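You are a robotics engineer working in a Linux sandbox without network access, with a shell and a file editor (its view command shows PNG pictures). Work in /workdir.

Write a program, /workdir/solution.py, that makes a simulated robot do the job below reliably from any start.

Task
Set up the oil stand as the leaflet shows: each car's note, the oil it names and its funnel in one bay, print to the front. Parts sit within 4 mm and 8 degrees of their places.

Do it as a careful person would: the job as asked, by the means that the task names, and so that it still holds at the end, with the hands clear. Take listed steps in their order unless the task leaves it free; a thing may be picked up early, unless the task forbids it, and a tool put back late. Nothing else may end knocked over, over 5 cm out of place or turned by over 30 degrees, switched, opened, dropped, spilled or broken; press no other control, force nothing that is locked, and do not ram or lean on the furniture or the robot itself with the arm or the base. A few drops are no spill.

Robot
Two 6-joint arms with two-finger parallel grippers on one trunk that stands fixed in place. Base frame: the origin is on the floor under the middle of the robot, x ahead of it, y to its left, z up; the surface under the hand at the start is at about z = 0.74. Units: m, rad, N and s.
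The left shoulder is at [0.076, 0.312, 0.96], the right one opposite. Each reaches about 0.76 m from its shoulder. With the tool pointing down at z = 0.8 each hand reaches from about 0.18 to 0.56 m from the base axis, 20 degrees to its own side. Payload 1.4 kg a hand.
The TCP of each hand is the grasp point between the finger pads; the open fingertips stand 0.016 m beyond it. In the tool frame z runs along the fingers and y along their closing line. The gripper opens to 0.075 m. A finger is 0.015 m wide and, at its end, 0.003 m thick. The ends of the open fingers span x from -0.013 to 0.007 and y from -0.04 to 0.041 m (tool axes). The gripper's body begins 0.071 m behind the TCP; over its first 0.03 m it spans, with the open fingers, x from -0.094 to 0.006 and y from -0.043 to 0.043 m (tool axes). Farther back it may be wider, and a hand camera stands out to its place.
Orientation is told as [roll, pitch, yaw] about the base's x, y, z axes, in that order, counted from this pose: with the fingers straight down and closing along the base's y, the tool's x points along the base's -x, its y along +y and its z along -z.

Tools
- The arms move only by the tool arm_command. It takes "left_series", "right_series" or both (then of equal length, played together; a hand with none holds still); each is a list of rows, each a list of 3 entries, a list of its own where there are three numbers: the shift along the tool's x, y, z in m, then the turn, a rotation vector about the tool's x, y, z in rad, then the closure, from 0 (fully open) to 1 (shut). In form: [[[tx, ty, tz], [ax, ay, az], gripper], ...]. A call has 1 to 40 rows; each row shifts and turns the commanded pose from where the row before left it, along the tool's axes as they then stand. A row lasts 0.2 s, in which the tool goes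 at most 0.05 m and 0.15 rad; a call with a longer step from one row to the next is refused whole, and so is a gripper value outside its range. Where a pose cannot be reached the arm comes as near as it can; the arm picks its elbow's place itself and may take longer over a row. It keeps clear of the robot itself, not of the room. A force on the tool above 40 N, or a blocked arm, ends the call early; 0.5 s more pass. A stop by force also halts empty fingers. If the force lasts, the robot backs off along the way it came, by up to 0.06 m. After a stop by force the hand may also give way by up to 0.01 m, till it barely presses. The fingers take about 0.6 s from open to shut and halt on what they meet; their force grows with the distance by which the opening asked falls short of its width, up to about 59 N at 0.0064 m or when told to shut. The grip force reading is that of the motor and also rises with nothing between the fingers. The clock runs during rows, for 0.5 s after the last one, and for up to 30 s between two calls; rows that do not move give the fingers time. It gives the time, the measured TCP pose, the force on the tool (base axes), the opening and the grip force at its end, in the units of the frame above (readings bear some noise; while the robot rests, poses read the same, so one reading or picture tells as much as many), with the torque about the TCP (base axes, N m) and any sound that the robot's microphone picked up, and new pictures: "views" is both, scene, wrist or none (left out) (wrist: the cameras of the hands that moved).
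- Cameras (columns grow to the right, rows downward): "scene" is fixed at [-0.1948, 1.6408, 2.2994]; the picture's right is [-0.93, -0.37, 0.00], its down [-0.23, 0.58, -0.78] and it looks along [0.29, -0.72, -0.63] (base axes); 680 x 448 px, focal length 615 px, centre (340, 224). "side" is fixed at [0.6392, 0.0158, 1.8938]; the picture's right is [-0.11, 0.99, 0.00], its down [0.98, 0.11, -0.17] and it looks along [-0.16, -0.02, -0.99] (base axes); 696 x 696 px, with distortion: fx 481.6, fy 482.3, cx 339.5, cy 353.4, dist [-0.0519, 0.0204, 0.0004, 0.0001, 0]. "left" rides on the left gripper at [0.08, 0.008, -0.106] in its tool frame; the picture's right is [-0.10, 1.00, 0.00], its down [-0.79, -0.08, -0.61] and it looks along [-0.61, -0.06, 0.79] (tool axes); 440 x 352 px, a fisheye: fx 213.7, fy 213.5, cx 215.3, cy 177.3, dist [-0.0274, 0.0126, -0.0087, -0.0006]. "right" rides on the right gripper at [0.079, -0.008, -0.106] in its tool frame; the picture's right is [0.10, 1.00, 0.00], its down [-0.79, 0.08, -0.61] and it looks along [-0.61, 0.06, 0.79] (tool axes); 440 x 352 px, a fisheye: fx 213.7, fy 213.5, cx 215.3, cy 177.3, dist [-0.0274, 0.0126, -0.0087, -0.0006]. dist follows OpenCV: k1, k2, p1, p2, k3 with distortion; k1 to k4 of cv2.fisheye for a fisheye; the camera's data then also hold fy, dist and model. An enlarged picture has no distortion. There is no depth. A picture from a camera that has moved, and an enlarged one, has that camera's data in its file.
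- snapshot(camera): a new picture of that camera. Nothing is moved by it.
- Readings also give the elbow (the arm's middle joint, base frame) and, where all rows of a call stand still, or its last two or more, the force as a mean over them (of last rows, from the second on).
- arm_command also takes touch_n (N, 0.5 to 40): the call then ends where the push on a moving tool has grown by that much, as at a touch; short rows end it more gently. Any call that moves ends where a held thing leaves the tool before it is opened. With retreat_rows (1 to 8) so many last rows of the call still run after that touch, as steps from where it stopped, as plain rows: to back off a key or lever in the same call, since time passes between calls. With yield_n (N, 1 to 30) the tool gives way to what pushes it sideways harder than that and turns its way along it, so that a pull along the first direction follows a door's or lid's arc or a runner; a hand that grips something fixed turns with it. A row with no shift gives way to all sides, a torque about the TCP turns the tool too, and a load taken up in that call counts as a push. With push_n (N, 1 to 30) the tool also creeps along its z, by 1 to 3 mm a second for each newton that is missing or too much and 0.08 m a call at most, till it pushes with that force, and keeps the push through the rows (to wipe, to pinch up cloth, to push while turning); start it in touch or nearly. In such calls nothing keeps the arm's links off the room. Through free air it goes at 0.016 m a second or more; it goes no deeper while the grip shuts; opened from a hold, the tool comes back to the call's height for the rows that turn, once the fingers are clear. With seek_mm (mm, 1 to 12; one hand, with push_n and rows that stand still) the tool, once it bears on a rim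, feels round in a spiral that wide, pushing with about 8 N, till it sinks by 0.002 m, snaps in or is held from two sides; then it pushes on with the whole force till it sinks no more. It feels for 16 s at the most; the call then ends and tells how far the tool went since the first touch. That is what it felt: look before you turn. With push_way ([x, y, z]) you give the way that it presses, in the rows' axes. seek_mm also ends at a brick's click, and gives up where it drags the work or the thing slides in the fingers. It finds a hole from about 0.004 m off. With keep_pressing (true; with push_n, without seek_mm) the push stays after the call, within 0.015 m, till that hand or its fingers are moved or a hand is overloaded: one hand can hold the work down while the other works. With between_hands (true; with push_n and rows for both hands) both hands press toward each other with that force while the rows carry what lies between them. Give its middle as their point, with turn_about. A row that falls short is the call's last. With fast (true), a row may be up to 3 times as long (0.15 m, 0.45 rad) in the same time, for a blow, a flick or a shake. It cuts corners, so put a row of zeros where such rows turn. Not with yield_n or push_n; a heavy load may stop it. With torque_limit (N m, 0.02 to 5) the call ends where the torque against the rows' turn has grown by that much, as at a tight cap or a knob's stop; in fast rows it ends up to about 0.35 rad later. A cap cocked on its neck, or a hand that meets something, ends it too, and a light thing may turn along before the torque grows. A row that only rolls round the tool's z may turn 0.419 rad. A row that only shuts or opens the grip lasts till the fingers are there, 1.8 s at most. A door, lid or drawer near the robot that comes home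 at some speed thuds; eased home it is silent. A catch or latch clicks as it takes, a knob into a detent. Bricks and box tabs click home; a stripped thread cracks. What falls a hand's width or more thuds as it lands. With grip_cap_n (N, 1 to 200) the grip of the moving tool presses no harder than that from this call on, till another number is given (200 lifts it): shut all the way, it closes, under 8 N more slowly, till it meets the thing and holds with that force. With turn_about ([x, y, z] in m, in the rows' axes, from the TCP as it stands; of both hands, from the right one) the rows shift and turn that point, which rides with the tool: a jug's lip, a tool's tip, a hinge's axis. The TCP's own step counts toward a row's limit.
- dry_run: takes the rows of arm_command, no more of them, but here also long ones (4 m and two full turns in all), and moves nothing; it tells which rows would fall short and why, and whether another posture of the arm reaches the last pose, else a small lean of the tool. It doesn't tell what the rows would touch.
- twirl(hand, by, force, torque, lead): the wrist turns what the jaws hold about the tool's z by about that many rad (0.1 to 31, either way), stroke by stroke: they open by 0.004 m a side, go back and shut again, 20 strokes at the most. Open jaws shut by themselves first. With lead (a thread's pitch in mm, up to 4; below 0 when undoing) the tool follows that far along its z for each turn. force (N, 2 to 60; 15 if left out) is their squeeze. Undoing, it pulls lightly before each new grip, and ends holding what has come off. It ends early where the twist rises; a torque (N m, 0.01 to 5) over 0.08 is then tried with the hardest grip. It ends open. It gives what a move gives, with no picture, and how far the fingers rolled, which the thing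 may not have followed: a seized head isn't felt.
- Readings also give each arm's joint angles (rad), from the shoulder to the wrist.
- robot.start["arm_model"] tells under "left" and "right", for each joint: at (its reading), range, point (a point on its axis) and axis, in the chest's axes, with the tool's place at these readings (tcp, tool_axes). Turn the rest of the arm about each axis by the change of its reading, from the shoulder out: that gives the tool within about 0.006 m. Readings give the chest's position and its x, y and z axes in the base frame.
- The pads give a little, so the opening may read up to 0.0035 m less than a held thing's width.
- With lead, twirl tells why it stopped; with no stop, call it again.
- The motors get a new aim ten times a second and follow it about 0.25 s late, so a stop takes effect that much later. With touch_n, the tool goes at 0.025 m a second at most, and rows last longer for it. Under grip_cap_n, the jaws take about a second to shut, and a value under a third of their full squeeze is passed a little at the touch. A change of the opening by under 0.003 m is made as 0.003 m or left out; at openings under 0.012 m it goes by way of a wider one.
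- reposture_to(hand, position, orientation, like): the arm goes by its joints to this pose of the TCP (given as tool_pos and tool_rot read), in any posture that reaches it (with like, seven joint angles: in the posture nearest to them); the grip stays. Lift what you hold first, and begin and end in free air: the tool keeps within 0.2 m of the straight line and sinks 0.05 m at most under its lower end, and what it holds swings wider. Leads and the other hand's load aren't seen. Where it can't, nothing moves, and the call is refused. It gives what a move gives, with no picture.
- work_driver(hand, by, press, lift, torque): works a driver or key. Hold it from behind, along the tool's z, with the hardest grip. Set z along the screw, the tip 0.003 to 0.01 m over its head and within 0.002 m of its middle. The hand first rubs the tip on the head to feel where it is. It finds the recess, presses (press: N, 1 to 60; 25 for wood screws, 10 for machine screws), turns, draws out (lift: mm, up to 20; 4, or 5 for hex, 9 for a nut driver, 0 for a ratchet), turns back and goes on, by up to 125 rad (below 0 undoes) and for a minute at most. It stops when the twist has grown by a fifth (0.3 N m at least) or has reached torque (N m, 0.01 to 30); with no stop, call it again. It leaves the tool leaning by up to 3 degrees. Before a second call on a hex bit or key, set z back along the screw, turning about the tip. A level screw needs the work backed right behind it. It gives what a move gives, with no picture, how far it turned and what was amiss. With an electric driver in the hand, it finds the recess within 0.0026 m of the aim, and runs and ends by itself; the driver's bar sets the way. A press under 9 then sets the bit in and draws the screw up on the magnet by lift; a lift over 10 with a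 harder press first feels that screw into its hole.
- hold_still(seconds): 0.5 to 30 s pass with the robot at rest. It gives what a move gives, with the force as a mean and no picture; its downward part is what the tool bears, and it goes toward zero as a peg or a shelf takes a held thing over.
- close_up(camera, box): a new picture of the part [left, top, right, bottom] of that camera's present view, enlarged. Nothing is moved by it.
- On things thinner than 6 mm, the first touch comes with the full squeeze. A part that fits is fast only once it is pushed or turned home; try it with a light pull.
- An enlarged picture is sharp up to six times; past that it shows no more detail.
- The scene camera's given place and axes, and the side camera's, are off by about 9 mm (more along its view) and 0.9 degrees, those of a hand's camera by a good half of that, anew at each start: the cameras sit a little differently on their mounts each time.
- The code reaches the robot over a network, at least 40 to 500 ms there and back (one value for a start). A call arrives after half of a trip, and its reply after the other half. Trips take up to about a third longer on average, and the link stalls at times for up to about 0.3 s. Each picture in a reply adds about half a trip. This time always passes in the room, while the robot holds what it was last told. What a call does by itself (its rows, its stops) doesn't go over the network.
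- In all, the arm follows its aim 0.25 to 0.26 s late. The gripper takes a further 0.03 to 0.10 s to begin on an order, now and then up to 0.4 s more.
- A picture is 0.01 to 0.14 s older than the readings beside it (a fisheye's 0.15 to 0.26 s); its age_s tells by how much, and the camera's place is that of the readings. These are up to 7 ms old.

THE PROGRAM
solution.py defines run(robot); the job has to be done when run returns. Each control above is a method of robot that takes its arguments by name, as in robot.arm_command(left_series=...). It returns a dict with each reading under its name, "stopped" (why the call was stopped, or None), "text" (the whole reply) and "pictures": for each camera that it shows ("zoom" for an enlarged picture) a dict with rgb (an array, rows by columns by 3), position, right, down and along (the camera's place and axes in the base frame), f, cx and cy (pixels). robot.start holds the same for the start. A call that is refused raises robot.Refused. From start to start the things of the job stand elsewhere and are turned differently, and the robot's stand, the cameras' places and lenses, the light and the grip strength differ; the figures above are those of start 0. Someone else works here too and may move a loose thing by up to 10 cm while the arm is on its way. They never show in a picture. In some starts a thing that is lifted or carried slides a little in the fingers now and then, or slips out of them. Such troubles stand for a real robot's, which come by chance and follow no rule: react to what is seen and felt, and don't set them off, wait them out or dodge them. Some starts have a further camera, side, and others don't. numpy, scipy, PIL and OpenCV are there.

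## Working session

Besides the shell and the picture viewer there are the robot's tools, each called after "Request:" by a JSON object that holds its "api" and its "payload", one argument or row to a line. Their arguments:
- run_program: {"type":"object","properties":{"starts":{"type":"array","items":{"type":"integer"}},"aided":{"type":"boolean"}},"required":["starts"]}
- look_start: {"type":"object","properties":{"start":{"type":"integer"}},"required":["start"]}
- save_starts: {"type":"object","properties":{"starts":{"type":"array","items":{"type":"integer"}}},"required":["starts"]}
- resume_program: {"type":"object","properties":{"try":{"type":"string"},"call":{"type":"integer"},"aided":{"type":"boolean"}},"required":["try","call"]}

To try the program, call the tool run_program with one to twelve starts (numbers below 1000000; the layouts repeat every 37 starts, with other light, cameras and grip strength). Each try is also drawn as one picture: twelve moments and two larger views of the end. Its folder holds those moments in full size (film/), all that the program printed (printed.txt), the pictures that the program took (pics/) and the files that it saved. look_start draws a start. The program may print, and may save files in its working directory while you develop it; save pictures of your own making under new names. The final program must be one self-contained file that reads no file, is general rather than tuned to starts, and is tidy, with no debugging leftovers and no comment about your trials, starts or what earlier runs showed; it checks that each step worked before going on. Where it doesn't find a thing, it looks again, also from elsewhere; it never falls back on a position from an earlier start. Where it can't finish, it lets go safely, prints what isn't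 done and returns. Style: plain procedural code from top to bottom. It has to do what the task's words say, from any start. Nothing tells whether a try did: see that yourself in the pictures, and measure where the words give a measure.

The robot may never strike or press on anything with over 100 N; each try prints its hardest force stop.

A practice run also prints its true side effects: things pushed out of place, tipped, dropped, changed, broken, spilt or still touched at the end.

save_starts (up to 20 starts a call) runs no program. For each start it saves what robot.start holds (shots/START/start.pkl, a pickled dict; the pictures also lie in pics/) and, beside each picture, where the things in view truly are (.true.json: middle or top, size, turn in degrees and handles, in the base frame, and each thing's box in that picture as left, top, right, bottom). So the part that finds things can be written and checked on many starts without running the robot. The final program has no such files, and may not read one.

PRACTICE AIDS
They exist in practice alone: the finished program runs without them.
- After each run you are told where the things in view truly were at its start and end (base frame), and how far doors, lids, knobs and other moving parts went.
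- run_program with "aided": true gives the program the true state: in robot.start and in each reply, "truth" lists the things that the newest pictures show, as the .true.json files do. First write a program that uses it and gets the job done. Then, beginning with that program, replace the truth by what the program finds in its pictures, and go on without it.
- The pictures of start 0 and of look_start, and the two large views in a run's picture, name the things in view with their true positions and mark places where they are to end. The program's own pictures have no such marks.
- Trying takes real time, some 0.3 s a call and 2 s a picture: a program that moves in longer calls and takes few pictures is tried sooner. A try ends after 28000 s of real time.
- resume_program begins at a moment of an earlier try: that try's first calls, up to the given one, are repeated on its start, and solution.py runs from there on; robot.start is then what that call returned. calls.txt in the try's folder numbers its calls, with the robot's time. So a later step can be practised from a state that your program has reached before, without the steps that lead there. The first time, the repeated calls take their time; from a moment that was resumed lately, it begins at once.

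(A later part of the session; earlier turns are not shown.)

```bash
cd /workdir; ./pr 036_start9 | cut -c1-180 | awk 'NR>12' | head -120
```

```text
 34 131 gripped orange note miss [0.1 -0.9 -2.] [-0.3 0.2 0.2] w 1.4 F [1.1 0.3 1.2] g 31
 37 137 in hand orange note m 0.94/0.94/32 at [-64.1 78.6 65.5] r [0.3 -7.4 -0.2] d [0.2 -0.1 -0.2 -1 0.5 0.1] stand 0.76 true [-64.5 79 63.] yaw -90 tilt 7
 39 146 watched orange note m 0.84/0.84/124 at [-64 78.2 63.9] r [-0.2 -7.5 -0.2] d [-0.1 -0.2 1.3 -1.1 0 0.1] stand 0.76 true [-64.5 79 63.] yaw -90 tilt 7
 STOP forced drop call 42 orange note from [-63.2 77.6 67.7] width 0.0
SETBACK call 42 the held thing left the tool
 47 156 find orange note m 0.87/0.87/39 at [-57.3 78.1 34.3] r [-0.2 6.2 1.1] true [-57.5 71 40.] yaw -89 tilt 13
 50 170 find orange note m 0.80/0.80/139 at [-58 71.9 40.] r [-11 7.2 0.3] true [-57.5 71 40.] yaw -89 tilt 13
 52 182 find orange note m 0.70/0.70/242 at [-58.1 71.6 40.1] r [-11 7.2 0.2] true [-57.5 71 40.] yaw -89 tilt 13
PLAN call 52 orange note set w2 cost 0.4 left yaw -90 lean 20 y 9 to [-60.5 78 10.4 0 -6.5 0.]
 55 197 pre-grasp orange note m 0.73/0.73/48 at [-59.9 78.5 34.2] r [-0 4.5 0.2] true [-57.5 71 40.] yaw -89 tilt 13
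 58 203 gripped orange note miss [-0.3 -0.8 -2.1] [0.3 0 0.] w 1.3 F [0.2 -0.2 0.7] g 31
 61 208 in hand orange note m 0.41/0.49/39 at [-65.2 79.2 65.1] r [-0.2 -5 -0.1] d [-0.6 0.1 0 1.1 -0.2 0.] stand 0.73 true [-65.5 70 71.] yaw -91 tilt 13
 64 220 watched orange note m 0.37/0.54/102 at [-65.1 76.4 68.] r [-5.7 -4.9 0.7] d [-1.4 0.3 -1.3 0.8 -5.6 -1.] stand 0.73 true [-65.5 70 71.] yaw -91 tilt 13
 65 222 hover orange note miss [-0 0.2 1.3] [0 0.1 0.2] w 1.3 F [1.1 -0.7 1.5] g 30
 66 223 in hand orange note m 0.43/0.65/34 at [-63.6 77.3 59.6] r [-8.9 -6.9 -0.4] d [-0.1 0.2 0.1 -0.5 -0 0.1] stand 0.70 true [-64.5 71 63.] yaw -92 tilt 17
 67 224 watched orange note m 0.50/0.71/104 at [-63.6 72 59.7] r [-14.2 -6.8 -0.2] d [-2.4 0.1 3 -0.7 -5.2 -0.5] stand 0.70 true [-64.5 71 63.] yaw -92 tilt 17
 68 226 hover orange note miss [-0.3 -0.1 -1.] [-0 0 0.] w 1.3 F [-2.3 1.4 0.1] g 30
 69 227 down 1 orange note miss [0.3 -0.9 4.4] [0 -0.1 -0.1] w 1.3 F [-0.9 -0.5 -0.6] g 31
 70 232 bottom orange note miss [1.1 1.2 1.1] [-0 -0.1 0.6] w 1.3 F [-3 2.6 0.7] g 30
 71 232 in hand orange note m 0.00/0.00/0 at [-62.1 78.8 35.4] r [-0.1 -6.5 0.5] d [-0 0 -0 -0 -0 0.] stand 0.74 true [-63.5 77 38.] yaw -90 tilt 7
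 72 234 watched orange note m 0.00/0.00/0 at [-62.1 78.8 35.4] r [-0.1 -6.5 0.5] d [-0 0 -0 -0 -0 0.] stand 0.74 true [-63.5 77 38.] yaw -90 tilt 7
 77 240 find orange note m 0.53/0.53/107 at [-63.1 78.1 34.7] r [0.1 -5.9 -0.2] true [-62.5 78 34.] yaw -90 tilt 6
 81 256 find orange note m 0.58/0.58/191 at [-62.9 77.8 35.3] r [0.1 -6 -0.] true [-62.5 78 34.] yaw -90 tilt 6
DONE orange note 81 cpu 77 true [-62.5 78 34.] yaw -90 tilt 6
PLAN call 81 blue note set w2 cost 1.3 left yaw -90 lean 35 y 9 to [-60.5 0 10.4 0 -6.5 0.]
 84 265 pre-grasp blue note m 0.79/0.79/38 at [-67.7 216.8 28.] r [-0 0 0.6] true [-67.5 215 28.] yaw -90 tilt 0
 88 273 gripped blue note miss [0.4 -0.4 0.5] [0 0.2 0.1] w 1.3 F [1.6 0 1.1] g 31
 STOP forced drop call 92 blue note from [-15.6 74.3 101.6] width 0.0
SETBACK call 92 the held thing left the tool
 97 286 find blue note m 0.02/0.54/63 at [-13 70.7 107.6] r [10.4 -16.9 1.6] true [-20.5 79 24.] yaw 0 tilt 90
 99 295 find blue note m 0.75/0.75/91 at [-35.3 79.9 32.7] r [81.8 -57.2 59.] true [-20.5 79 24.] yaw 0 tilt 90
101 309 find blue note m 0.40/0.40/238 at [-27.5 88.6 32.1] r [-0.8 -79.5 0.4] true [-20.5 79 24.] yaw 0 tilt 90
PLAN call 101 blue note set w68 cost 3.9 left yaw 0 lean -60 y -0 to [-60.5 0 10.4 0 0 0.]
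104 327 pre-grasp blue note m 0.12/0.18/27 at [-27.7 92.4 31.1] r [1.7 -78.8 1.3] true [-20.5 79 24.] yaw 0 tilt 90
SETBACK call 104 the blue note is not where it was
106 329 find blue note m 0.10/0.16/26 at [-27.6 92.3 31.1] r [1.2 -78.9 0.9] true [-20.5 79 24.] yaw 0 tilt 90
108 336 find blue note m 0.36/0.40/149 at [-28.6 89.2 30.7] r [0.7 -78.5 0.2] true [-20.5 79 24.] yaw 0 tilt 90
PLAN call 108 blue note set w68 cost 4.5 left yaw 0 lean -50 y 0 to [-60.5 0 10.4 0 0 0.]
111 345 pre-grasp blue note m 0.03/0.13/13 at [-29 87.8 30.5] r [0.6 -78.1 -0.8] true [-20.5 79 24.] yaw 0 tilt 90
114 354 gripped blue note miss [2.8 20.6 -3.4] [3.7 0 1.6] w 8.8 F [-0.2 3.3 1.5] g 33
SETBACK call 114 the fingers missed the blue note
119 360 find blue note m 0.07/0.40/17 at [-28.8 215.6 28.] r [-0 0 -0.4] true [-20.5 83 24.] yaw 0 tilt 90
119 360 find blue note m 0.07/0.40/17 at [-28.8 215.6 28.] r [-0 0 -0.4] true [-20.5 83 24.] yaw 0 tilt 90
119 360 find blue note m 0.07/0.40/17 at [-28.8 215.6 28.] r [-0 0 -0.4] true [-20.5 83 24.] yaw 0 tilt 90
119 360 find blue note m 0.07/0.40/17 at [-28.8 215.6 28.] r [-0 0 -0.4] true [-20.5 83 24.] yaw 0 tilt 90
119 360 find blue note m 0.07/0.40/17 at [-28.8 215.6 28.] r [-0 0 -0.4] true [-20.5 83 24.] yaw 0 tilt 90
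119 360 find blue note m 0.07/0.40/17 at [-28.8 215.6 28.] r [-0 0 -0.4] true [-20.5 83 24.] yaw 0 tilt 90
119 360 find blue note m 0.07/0.40/17 at [-28.8 215.6 28.] r [-0 0 -0.4] true [-20.5 83 24.] yaw 0 tilt 90
SETBACK call 119 no free way for the left arm
119 360 find blue note m 0.07/0.40/17 at [-28.8 215.6 28.] r [-0 0 -0.4] true [-20.5 83 24.] yaw 0 tilt 90
122 400 find blue note m 0.60/0.60/93 at [-40.1 82 39.7] r [-74.9 -51.7 -50.5] true [-20.5 83 24.] yaw 0 tilt 90
PLAN call 122 blue note stop w48 cost 8.3 left yaw 135 lean 0 y -11 to [-145 -174 1 -69.3 -69.3 -69.3]
125 419 pre-grasp blue note m 0.79/0.79/53 at [-39.3 82.8 35.5] r [-73.7 -51.6 -52.2] true [-20.5 83 24.] yaw 0 tilt 90
MOVED 128 blue oil note [-20.5 83 24.] 0.0 at 127 -> [-24.5 82 27.] -13.0 86
128 427 gripped blue note miss [0.4 -1.3 -2.6] [-0.9 0 0.1] w 0.0 F [0.4 -0.5 0.6] g 0
SETBACK call 128 the fingers missed the blue note
133 433 find blue note m 0.82/0.82/37 at [-38.4 79.6 32.4] r [-77.1 -51.2 -52.] true [-20.5 80 24.] yaw 0 tilt 90
135 439 find blue note m 0.52/0.55/110 at [-39.4 77.2 30.8] r [86.7 -58.4 71.5] true [-20.5 80 24.] yaw 0 tilt 90
137 451 find blue note m 0.42/0.53/133 at [-43.8 80.1 35.6] r [-80.7 -47.2 -48.4] true [-20.5 80 24.] yaw 0 tilt 90
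PLAN call 137 blue note stop w48 cost 9.1 left yaw 135 lean 0 y 1 to [-145 -174 1 -69.3 -69.3 -69.3]
140 470 pre-grasp blue note m 0.27/0.80/15 at [-44.8 82.7 35.6] r [-82.2 -46.9 -47.7] true [-20.5 80 24.] yaw 0 tilt 90
144 478 gripped blue note miss [0.1 -2.6 -2.3] [-0.4 -0.3 -0.2] w 47.3 F [-0.1 -1.4 1.] g 12
147 486 in hand blue note m 0.39/0.73/16 at [-146.4 -151.3 25.9] r [-76.9 -55.2 -55.8] d [-4.7 -0.1 1 -0.3 18.3 0.4] stand 0.00 true [-117.5 -150 27.] yaw 1 tilt 91
149 493 watched blue note m 0.23/0.32/58 at [-145.7 -151.2 29.7] r [-70.9 -66 -66.] d [-4.1 -0.1 -2.6 -0.6 4.2 0.1] stand 0.00 true [-117.5 -150 26.] yaw 1 tilt 91
153 502 hover blue note miss [0.3 0.9 -0.6] [0.2 0.1 0.2] w 47.3 F [-0.7 0.9 0.] g 12
154 503 in hand blue note m 0.26/0.39/33 at [-143.3 -148.3 7.9] r [-60.2 -81.6 -81.4] d [4.7 0 0.6 0.1 -16.9 -0.1] stand 0.00 true [-116.5 -148 10.] yaw 1 tilt 91
155 504 watched blue note m 0.22/0.39/52 at [-140.8 -148.5 6.5] r [-59.2 -82.7 -83.2] d [4.5 -0.2 3.4 0.3 -19 0.2] stand 0.00 true [-116.5 -148 10.] yaw 1 tilt 91
159 513 hover blue note miss [-0.6 -0.6 1.2] [-0.3 -0.1 -0.2] w 47.3 F [0.3 0 0.1] g 11
160 514 bottom blue note miss [1.5 -1.1 2.7] [-0.2 -0.2 0.2] w 47.3 F [-1 2.1 0.1] g 12
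161 515 in hand blue note m 0.35/0.78/19 at [-142.1 -151.1 4.2] r [-58.1 -84.1 -83.6] d [4.4 -0 0.6 -0.3 -20.1 0.] stand 0.00 true [-115.5 -151 7.] yaw 1 tilt 91
162 517 watched blue note m 0.36/0.63/45 at [-137.6 -151.5 3.3] r [-58.9 -84 -84.9] d [2 -0.2 4.4 0.7 -20.6 0.8] stand 0.00 true [-115.5 -151 7.] yaw 1 tilt 91
167 524 find blue note m 0.67/0.69/138 at [-120 -153.3 10.3] r [-66.6 -77.8 -71.9] true [-115.5 -150 7.] yaw 1 tilt 89
170 544 find blue note m 0.68/0.68/241 at [-116.7 -151.3 8.2] r [-66.6 -78.7 -73.1] true [-115.5 -150 7.] yaw 1 tilt 89
PLAN call 170 blue note set w68 cost 3.7 right yaw -180 lean 85 y 0 to [-60.5 0 10.4 0 0 0.]
173 560 pre-grasp blue note m 0.97/0.97/94 at [-115.3 -150.8 7.4] r [-66.2 -78.9 -73.6] true [-115.5 -150 7.] yaw 1 tilt 89
MOVED 176 blue oil note [-115.5 -150 7.] 1.0 at 175 -> [-105.5 -162 1.] 29.0 90
MOVED 176 small green funnel [-85.5 -233 20.] 147.0 at 175 -> [-75.5 -234 20.] 139.0 81
176 569 gripped blue note miss [-18.4 -14.1 -3.9] [-2.8 4.4 -0.6] w 0.4 F [-2.6 -0.7 4.5] g 1
SETBACK call 176 the fingers missed the blue note
181 575 find blue note m 0.48/0.58/73 at [-113.8 -156.6 5.5] r [-47.6 -86.3 -58.3] true [-132.5 -164 1.] yaw 27 tilt 90
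183 582 find blue note m 0.97/0.97/157 at [-132 -163.8 0.9] r [-49 -79.5 -48.3] true [-132.5 -164 1.] yaw 27 tilt 90
PLAN call 183 blue note set w68 cost 3.9 right yaw 0 lean -80 y 0 to [-60.5 0 10.4 0 0 0.]
186 592 pre-grasp blue note m 0.98/0.98/85 at [-132 -164.2 0.6] r [-48.8 -79.1 -48.7] true [-132.5 -164 1.] yaw 27 tilt 90
190 599 gripped blue note miss [0.6 0.5 0.3] [-0 0.1 0.1] w 67.1 F [0 0.1 3.2] g 13
PLAN call 191 blue note set w2 cost 3.5 left yaw -90 lean 5 y -1 to [-60.5 0 10.4 0 -6.5 0.]
193 630 in hand blue note m 0.89/0.89/88 at [-211.4 -52.7 174.1] r [5.4 -66.9 -37.8] d [-0.2 -0 0.8 -0.7 -0.3 -0.4] stand 0.72 true [-212.5 -53 173.] yaw 62 tilt 113
197 645 pre-grasp blue note m 0.91/0.91/82 at [-211.3 -53.1 174.4] r [3.8 -67.1 -38.5] true [-212.5 -53 173.] yaw 62 tilt 113
200 650 gripped blue note miss [0.2 -0 -0.2] [0.2 0 -0.1] w 1.0 F [-0.8 2 0.5] g 50
206 665 in hand blue note m 0.97/0.97/41 at [-62.6 -0.8 67.8] r [1.7 -6.7 0.1] d [0 -0.2 -0.3 0.2 2 0.1] stand 0.75 true [-62.5 -1 67.] yaw 90 tilt 173
208 672 watched blue note m 0.74/0.78/145 at [-62.6 -1.3 68.] r [0.3 -6.8 0.1] d [0.2 -0.2 -0.6 0.1 0.6 0.] stand 0.75 true [-62.5 -0 67.] yaw 90 tilt 173
209 674 hover blue note miss [0 0.4 1.] [-0.2 0 -0.1] w 1.0 F [-0.2 0.2 -0.2] g 50
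210 675 in hand blue note m 0.97/0.97/41 at [-63.6 2.6 58.8] r [-7.4 -6.6 -0.4] d [-0.2 0 -0.2 -0.1 1.7 0.1] stand 0.72 true [-63.5 3 57.] yaw 89 tilt 170
211 676 watched blue note m 0.68/0.68/156 at [-63.3 1.5 52.4] r [-7.2 -6.6 -0.4] d [0.3 -0.3 6.3 -0.1 1.8 0.1] stand 0.72 true [-63.5 3 57.] yaw 89 tilt 170
212 678 hover blue note miss [-0.4 0.5 -0.2] [0.2 -0.1 0.2] w 1.0 F [-0.9 0.1 1.1] g 50
213 680 down 1 blue note miss [0 -0.5 3.6] [0.3 0.1 -0.2] w 1.0 F [1.7 -1.4 0.] g 50
214 684 bottom blue note miss [0.6 -0.6 -1.] [-0.3 -0 -0.] w 1.0 F [-0.7 0.5 -0.1] g 50
215 685 in hand blue note m 0.29/0.97/15 at [-62.9 -1.9 33.9] r [-0.3 -6.6 -0.1] d [-1.7 -0.2 -0.9 -0.1 0.2 0.1] stand 0.73 true [-62.5 -0 38.] yaw 90 tilt 173
216 686 watched blue note m 0.40/0.51/78 at [-62.9 1.2 35.6] r [3.3 -6.7 -0.2] d [-0.9 -0.1 -2.7 -0.2 3.8 0.4] stand 0.73 true [-62.5 -0 38.] yaw 90 tilt 173
221 692 find blue note m 0.37/0.37/113 at [-64.4 0.7 34.4] r [-0 -0 0.3] true [-62.5 1 34.] yaw 90 tilt 174
DONE blue note 221 cpu 613 true [-62.5 1 34.] yaw 90 tilt 174
PLAN call 221 green note set w2 cost 3.0 left yaw -90 lean 35 y 9 to [-60.5 -78 10.4 0 -6.5 0.]
225 710 pre-grasp green note m 0.79/0.79/34 at [16.8 215 28.] r [-0 0 -0.5] true [16.5 215 28.] yaw -90 tilt 0
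228 714 gripped green note miss [-0 -0.7 -3.8] [-0 -0.1 0.2] w 1.1 F [4.3 0.7 1.1] g 50
 STOP forced drop call 232 green note from [-42.8 -39 102.9] width 0.0
SETBACK call 232 the held thing left the tool
237 729 find green note m 0.59/0.68/26 at [-64.2 -50.1 98.8] r [14.1 -7.5 -1.] true [-18.5 -22 29.] yaw -53 tilt 90
240 741 find green note m 0.86/0.86/261 at [-18.3 -21.8 29.5] r [-28.2 86.6 29.6] true [-18.5 -22 29.] yaw -53 tilt 90
243 760 find green note m 0.89/0.89/393 at [-18.4 -21.9 29.4] r [-28.3 86.4 29.6] true [-18.5 -22 29.] yaw -53 tilt 90
PLAN call 243 green note set w68 cost 4.6 right yaw -0 lean 60 y 0 to [-60.5 -78 10.4 0 0 0.]
247 786 pre-grasp green note m 0.76/0.76/120 at [-17.2 -21 28.8] r [-29.4 88 29.1] true [-18.5 -22 29.] yaw -53 tilt 90
MOVED 250 green oil note [-18.5 -22 29.] -53.0 at 249 -> [-14.5 -20 29.] -53.0 90
250 791 gripped green note miss [2.8 1 1.1] [0.3 -0.7 -0.2] w 67.1 F [0.8 0.9 0.4] g 14
PLAN call 251 green note set w2 cost 4.4 left yaw -90 lean 10 y -11 to [-60.5 -78 10.4 0 -6.5 0.]
253 806 in hand green note m 0.88/0.88/121 at [-213.9 -57.6 261.] r [-28.4 56 90.4] d [-2.4 0.1 0.8 0.2 -0.4 -0.5] stand 0.63 true [-216.5 -57 259.] yaw 0 tilt 55
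256 812 pre-grasp green note m 0.79/0.79/82 at [-215 -56.4 260.2] r [-27.8 56.2 90.1] true [-216.5 -57 259.] yaw 0 tilt 55
259 818 gripped green note miss [0.5 0.3 -1.] [-0 0.2 0.] w 1.2 F [0.6 -0.7 1.8] g 31
265 838 in hand green note m 0.82/0.82/49 at [-64.5 -80.7 65.3] r [-1.5 -6.7 -0.5] d [-0.1 -0.3 -0.3 -0.2 -1.3 0.4] stand 0.73 true [-64.5 -81 64.] yaw -90 tilt 7
267 843 watched green note m 0.85/0.85/155 at [-64.4 -80.8 63.6] r [-1.2 -6.8 -0.5] d [-0 -0.4 1.5 -0.3 -1 0.4] stand 0.73 true [-64.5 -81 63.] yaw -90 tilt 7
270 851 hover green note miss [-0.2 0.6 -0.7] [0.1 0 -0.] w 1.2 F [1.3 -1.4 -0.1] g 31
271 852 in hand green note m 0.92/0.92/47 at [-64.6 -77.1 57.] r [-8.7 -5.9 -0.4] d [-0.3 0.1 0.1 0.5 0.1 -0.2] stand 0.67 true [-64.5 -77 57.] yaw -91 tilt 11
```

```bash
cd /workdir && ./pr 036_start41 'PLAN|SETB|MOVED|STOP|DONE|Error|find' | awk 'NR>10' | cut -c1-170
```

```text
 29 129 find drip tray m 0.57/0.57/2277 at [-146.6 -17.5 9.] r [0 0 8.3] true [-146.5 -18 9.] yaw -82 tilt 0
PLAN call 29 orange note set w2 cost 0.1 left yaw -90 lean 5 y -1 to [-60.5 78 10.4 0 -6.5 0.]
 STOP forced drop call 46 orange note from [-63.2 77.9 66.8] width 0.0
SETBACK call 46 the held thing left the tool
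 51 195 find orange note m 0.08/0.51/61 at [-63.7 78 66.7] r [-6.9 -5.7 -0.5] true [-98.5 69 7.] yaw -89 tilt 105
 54 212 find orange note m 0.91/0.91/186 at [-99 69.3 8.3] r [1 -105.9 0.9] true [-98.5 69 7.] yaw -89 tilt 105
 57 235 find orange note m 0.87/0.87/271 at [-98.8 69.5 9.3] r [2.2 -104.6 -0.5] true [-98.5 69 7.] yaw -89 tilt 105
PLAN call 57 orange note set w68 cost 3.8 left yaw 0 lean -90 y 0 to [-60.5 78 10.4 0 0 0.]
PLAN call 64 orange note set w2 cost 3.1 right yaw 90 lean 20 y 1 to [-60.5 78 10.4 0 -6.5 0.]
111 377 find orange note m 0.63/0.70/121 at [-62.8 76.2 34.4] r [0.3 2.3 0.] true [-62.5 78 34.] yaw -90 tilt 6
DONE orange note 111 cpu 101 true [-62.5 78 34.] yaw -90 tilt 6
PLAN call 111 blue note set w2 cost 0.7 left yaw -90 lean 5 y -11 to [-60.5 0 10.4 0 -6.5 0.]
 STOP forced drop call 124 blue note from [-34.9 91.9 120.4] width 0.0
SETBACK call 124 the held thing left the tool
129 420 find blue note m 0.03/0.20/63 at [-32.2 71.8 135.] r [5.7 -0.3 10.1] true [-58.5 141 29.] yaw -80 tilt 33
132 434 find blue note m 0.75/0.83/149 at [-58.4 141.4 30.2] r [-11.2 -28.3 13.1] true [-58.5 141 29.] yaw -80 tilt 33
135 452 find blue note m 0.41/0.63/255 at [-58.3 141.4 30.3] r [-11.6 -28.3 13.3] true [-58.5 141 29.] yaw -80 tilt 33
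PLAN call 135 blue note set w2 cost 1.2 right yaw 90 lean 35 y 1 to [-60.5 0 10.4 0 -6.5 0.]
167 535 find blue note m 0.54/0.54/109 at [-62.8 0.6 34.8] r [-0.1 -6.1 0.1] true [-62.5 0 34.] yaw -90 tilt 6
DONE blue note 167 cpu 130 true [-62.5 0 34.] yaw -90 tilt 6
PLAN call 167 green note set w2 cost 0.5 left yaw -90 lean 20 y -1 to [-60.5 -78 10.4 0 -6.5 0.]
 STOP forced drop call 178 green note from [-66.1 -77.1 91.4] width 0.0
SETBACK call 178 the held thing left the tool
183 572 find green note m 0.52/0.52/62 at [-82.7 -90 99.3] r [-7.4 -0.3 -6.8] true [-128.5 -74 14.] yaw -80 tilt 112
186 586 find green note m 0.58/0.58/187 at [-130.5 -75.2 27.4] r [-131.9 -14.3 -115.3] true [-128.5 -74 14.] yaw -80 tilt 112
189 602 find green note m 0.64/0.64/182 at [-130.2 -73.7 21.6] r [-106.4 -2.4 -132.5] true [-128.5 -74 14.] yaw -80 tilt 112
PLAN call 189 green note set w68 cost 3.7 right yaw 0 lean -80 y 0 to [-60.5 -78 10.4 0 0 0.]
MOVED 196 drip tray [-146.5 -18 9.] -82.0 at 195 -> [-149.5 -9 9.] -81.0 0
MOVED 196 green oil note [-128.5 -74 14.] -80.0 at 195 -> [-139.5 -46 18.] -80.0 93
SETBACK call 196 the fingers missed the green note
MOVED 199 drip tray [-149.5 -9 9.] -81.0 at 198 -> [-145.5 -20 9.] -82.0 0
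201 642 find green note m 0.98/0.98/42 at [-131 -77.4 14.5] r [11.9 -101.6 4.7] true [-131.5 -77 13.] yaw -82 tilt 110
203 649 find green note m 0.95/0.95/79 at [-132.9 -77.6 17.3] r [7.6 -103.2 6.1] true [-131.5 -77 13.] yaw -82 tilt 110
206 670 find green note m 0.93/0.93/126 at [-133 -77.4 17.2] r [7.7 -103.6 6.1] true [-131.5 -77 13.] yaw -82 tilt 110
209 690 find green note m 0.90/0.90/134 at [-132.9 -77.1 17.] r [8.3 -103.9 6.] true [-131.5 -77 13.] yaw -82 tilt 110
212 714 find green note m 0.90/0.90/134 at [-132.9 -77.1 17.] r [8.3 -103.9 6.] true [-131.5 -77 13.] yaw -82 tilt 110
215 744 find green note m 0.85/0.85/121 at [-130.1 -76.3 12.8] r [8.1 -101.8 5.8] true [-131.5 -77 13.] yaw -82 tilt 110
218 761 find green note m 0.85/0.85/139 at [-133 -77.2 17.] r [7.1 -104.4 6.5] true [-131.5 -77 13.] yaw -82 tilt 110
PLAN call 218 green note set w68 cost 4.7 left yaw 0 lean -75 y 0 to [-60.5 -78 10.4 0 0 0.]
MOVED 226 green oil note [-131.5 -77 13.] -82.0 at 225 -> [-136.5 -74 12.] -82.0 108
PLAN call 227 green note set w2 cost 3.0 right yaw 90 lean 10 y 1 to [-60.5 -78 10.4 0 -6.5 0.]
258 885 find green note m 0.70/0.70/120 at [-63 -79 32.7] r [0.2 2.4 0.3] true [-62.5 -78 34.] yaw -90 tilt 6
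DONE green note 258 cpu 225 true [-62.5 -78 34.] yaw -90 tilt 6
```

```bash
cd /workdir && cat t15.py; cat p_vision.py | sed -n 1,176p; ./mk t15.py 036_start9 197 208 221 256 267 282
```

```text
d=sys.argv[1]; ns=[int(x) for x in sys.argv[2:]]
ims=[]
for tag,nm,T,T0,pic,poses,tr in load(d):
    if pic.n not in ns: continue
    job=scene(poses); t=job.things[nm]
    im=draw(pic,[(t.form,T0,(255,0,255)),(t.form,T,(0,255,255))],others=scenery(job,t),scale=1.5)
    ims.append(label(im,f'{pic.n} {tag} {tr}'))
sheet(ims,3)


# ---------------------------------------------------------------- pictures

TONE_TABLE = np.array([(ramps * 4)[:4] for ramps in RAMPS.values()], np.float32)


def to_pixels(pic, v):
    """Pixels of points given in a hand camera's frame."""
    r = np.maximum(np.hypot(v[..., 0], v[..., 1]), 1e-9)
    angle = np.arctan2(r, v[..., 2])
    a, k = np.minimum(angle, 1.3) ** 2, pic.dist
    scale = angle * (1 + a * (k[0] + a * (k[1] + a * (k[2] + a * k[3])))) / r
    return np.stack([v[..., i] * scale * pic.focal[i] + pic.centre[i] for i in (0, 1)], -1)


def project(pic, points):
    return to_pixels(pic, (points - pic.T[:3, 3]) @ pic.T[:3, :3])


def sample(image, uv):
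    flat = uv.reshape(-1, uv.shape[-2], 2).astype(np.float32)
    parts = [cv2.remap(image, flat[i:i + 30000], None, cv2.INTER_LINEAR) for i in range(0, len(flat), 30000)]
    return np.concatenate(parts).reshape(uv.shape[:-1] + image.shape[2:]).astype(np.float32)


def tone_of(pic, colours, tones):
    """How much each colour is of the tone beside it."""
    r, g, b = np.moveaxis(np.log(colours / pic.bench + 0.05), -1, 0)
    return np.minimum.reduce([(r - g) * ramp[..., 0] + (b - g) * ramp[..., 1] + g * ramp[..., 2] + ramp[..., 3]
                              for ramp in np.moveaxis(TONE_TABLE[tones.astype(int)], -2, 0)])


def new_picture(raw):
    """A picture with its lens. Its `free` pixels are those that show the room."""
    rgb = cv2.GaussianBlur(np.asarray(raw["rgb"], np.uint8), (0, 0), 0.7)
    pic = SimpleNamespace(rgb=rgb, dist=[float(k) for k in raw["dist"]], focal=(raw["f"], raw["fy"]),
                          centre=(raw["cx"] - 0.5, raw["cy"] - 0.5), free=np.zeros(rgb.shape[:2], np.uint8))
    v, u = np.indices(pic.free.shape)
    pic.free[2:-2, 2:-2] = (np.hypot(u - raw["cx"], v - raw["cy"]) < 1.04 * raw["f"])[2:-2, 2:-2]
    return pic


def blot(pic, hulls, brush=7):
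    """The picture without what these hulls of points cover."""
    cover = np.zeros_like(pic.free)
    for points in hulls:
        cv2.fillConvexPoly(cover, cv2.convexHull(np.round(project(pic, points)).astype(np.int32)), 1)
    return SimpleNamespace(**{**vars(pic), "free": pic.free * (1 - cv2.dilate(cover, np.ones((brush, brush), np.uint8)))})


def blocked(points, eye, bodies, grow=0.0):
    """Which points lie, seen from the eye, behind one of the bodies (pairs of pose and solids)."""
    hidden = np.zeros(len(points), bool)
    for T, solids in bodies:
        p, e = apply(inv(T), points), apply(inv(T), eye.reshape(-1, 3))
        ray = unit(e - p) + 1e-12
        start = (p + 0.002 * ray)[:, None] - solids[:, :3]
        half = solids[:, 3:6] + grow
        a, b = (-half - start) / ray[:, None], (half - start) / ray[:, None]
        enter, leave = np.minimum(a, b).max(-1), np.maximum(a, b).min(-1)
        hidden |= ((leave > np.maximum(enter, 0)) & (enter < np.linalg.norm(e - p, axis=1)[:, None])).any(1)
    return hidden


def likeness(pics, tints, poses, others=(), least_share=1.0):
    """For each pose, how well the marks agree with the pictures: up to 1, about 0 for no such thing.

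    Marks that no picture shows count as undecided, as far as fewer than the least share of them are shown.
    The other bodies hide in all poses what they hide in the first."""
    scores, weights = [], tints[:, 4]
    for some in np.array_split(poses, 1 + len(poses) * len(tints) // 100000):
        points, (total, seen) = apply(some, tints[:, :3]).astype(np.float32), np.zeros((2, len(some), len(tints)))
        for pic in pics:
            uv = project(pic, points)
            free = sample(pic.free, uv) * ~blocked(points[0], pic.T[:3, 3], others)
            total = total + free * (np.clip(tone_of(pic, sample(pic.rgb, uv), tints[:, 3]), 0, 1) - 0.5)
            seen = seen + free
        needed = np.maximum(seen, np.clip(len(pics), 1, 2))
        scores.append((total / needed) @ weights / np.maximum((seen / needed) @ np.abs(weights) / np.abs(weights).sum(), least_share))
    return np.concatenate(scores)


def evidence(pics, points, tones, others):
    """How much each point looks like each tone, from -0.5 to 0.5. Glare spoils some views, so the best two count more."""
    votes, seen = [], 0
    for pic in pics:
        uv = project(pic, points)
        free = sample(pic.free, uv) > 0
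        free[free] = ~blocked(points[free], pic.T[:3, 3], others)
        votes.append(free * (np.clip(tone_of(pic, sample(pic.rgb, uv), tones[:, None, None]), 0, 1) - 0.5))
        seen = seen + free
    return (sum(votes) / np.maximum(seen, 2) + np.sort(votes, axis=0)[-2:].mean(0)) / 2


def home_in(pics, tints, T, spread, about=None, count=300, others=()):
    """The pose near T, within about `spread` in the frame `about`, where the marks agree best."""
    about = T if about is None else about
    own, mean, root = inv(about) @ T, np.zeros(6), np.eye(6)
    for _ in range(7):
        x = np.vstack([mean, mean + RANDOM.normal(size=(count, 6)) @ root])
        score = likeness(pics, tints, about @ step(x * spread) @ own, others) - 0.01 * (x ** 2).sum(1)
        best = x[np.argsort(-score)[:24]]
        mean, root = best.mean(0), np.linalg.cholesky(1.3 * np.cov(best.T) + 1e-4 * np.eye(6)).T
    return about @ step(mean * spread) @ own


def seen_edges(pic, form, T, others):
    """The edges of a shape that a picture should show: points, pixels, outward normals, tones."""
    eye = pic.T[:3, 3]
    E = form["edges"]
    view = unit(apply(inv(T), eye[None]) - E[:, :3])
    front, back = (E[:, 9:12] * view).sum(1), (E[:, 12:15] * view).sum(1)
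    E = moved(E[(front > 0.2 * (back == 0)) & (back <= 0)], T)
    plane = np.cross(E[:, 3:6], unit(eye - E[:, :3]))
    uv = project(pic, E[:, :3])
    keep = np.linalg.norm(plane, axis=1) > 0.45
    if keep.any():
        keep &= sample(pic.free, uv[None])[0] > 0
    keep[keep] = ~blocked(E[keep, :3], eye, others, 0.0015)
    if form.get("hides_itself"):
        keep[keep] = ~blocked(E[keep, :3], eye, [(T, form["solids"])], -0.0005)
    E, plane, uv = E[keep], plane[keep], uv[keep]
    normal = unit(project(pic, E[:, :3] + 1e-4 * E[:, 3:6]) - uv)[:, ::-1] * (1, -1)
    outward = plane * np.sign((plane * E[:, 6:9]).sum(1))[:, None]
    normal *= np.sign(((project(pic, E[:, :3] + 1e-4 * outward) - uv) * normal).sum(1))[:, None]
    return E[:, :3], uv, normal, E[:, 15]


def find_edges(pic, uv, normal, tones, reach):
    """Along each normal: how far off the likeliest edge of the right colour is, and how clear it is."""
    t = np.arange(-reach - 2.0, reach + 2.1, 0.5 if reach < 6 else 1.0)
    gap = int(round(1 / (t[1] - t[0])))
    line = uv[:, None] + t[:, None] * normal[:, None]
    side = (normal[:, ::-1] * (1, -1))[:, None]
    colour = sum(sample(pic.rgb, line + s * side) for s in (-1, 0, 1)) / 3
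    tone = tone_of(pic, colour, tones[:, None])
    middle = slice(2 * gap, -2 * gap)
    slope = np.linalg.norm(colour[:, 3 * gap:-gap] - colour[:, gap:-3 * gap], axis=-1)
    clear = np.clip(tone[:, :-4 * gap] - tone[:, 4 * gap:], 0, 1) * np.clip((slope - 3) / 12, 0, 1)
    clear *= sample(pic.free, line[:, middle])
    clear[:, 1:-1] *= (slope[:, 1:-1] >= slope[:, 2:]) & (slope[:, 1:-1] >= slope[:, :-2])
    t = t[middle]
    k = 1 + (clear * np.exp(-(t / reach) ** 2))[:, 1:-1].argmax(1)
    rows = np.arange(len(k))
    a, b, c = slope[rows, k - 1], slope[rows, k], slope[rows, k + 1]
    return t[k] + np.clip(0.5 * (a - c) / np.minimum(a - 2 * b + c, -1e-6), -1, 1) / gap, clear[rows, k]


def fit(pics, form, T, spread, about=None, others=(), reaches=(6, 4, 3, 2, 2)):
    """Lay a shape's edges on those in the pictures. It may move by about `spread` in the frame `about`.

    Gives the pose, the share of its edges that were met, their number, and the information matrix."""
    about = T if about is None else about
    own, x = inv(about) @ T, np.zeros(6)
    for reach in reaches:
        frame, found = about @ step(x * spread), []
        for pic in pics:
            points, uv, normal, tones = seen_edges(pic, form, frame @ own, others)
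            if len(points):
                offset, clear = find_edges(pic, uv, normal, tones, reach)
                found.append((pic, apply(inv(frame), points), uv + offset[:, None] * normal, normal, clear))
        if sum(len(f[1]) for f in found) < 8:
            return SimpleNamespace(T=T, met=0.0, count=0, info=np.zeros((6, 6)))
        clear = np.concatenate([f[4] for f in found])
        for width in (1.0, 0.7, 0.5):
            trials = about @ step((x + np.vstack([np.zeros(6), 1e-3 * np.eye(6)])) * spread)
            miss = np.hstack([((project(pic, apply(trials, points)) - goal) * normal).sum(-1)
                              for pic, points, goal, normal, _ in found])
            J = (miss[1:] - miss[0]).T * 1e3
            weight = clear / (1 + (miss[0] / (width * max(reach - 0.7, 1))) ** 2) ** 2
            weight *= min(1, 80 / max(weight.sum(), 1)) / (0.3 * reach) ** 2
            H = J.T @ (J * weight[:, None])
            x -= np.linalg.solve(H + np.eye(6), J.T @ (weight * miss[0]) + x)
    met = np.minimum(2 * clear, 1) * np.exp(-(miss[0] / 1.2) ** 2)
    return SimpleNamespace(T=about @ step(x * spread) @ own, met=met.mean(), count=len(met), info=H / np.outer(spread, spread))
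```

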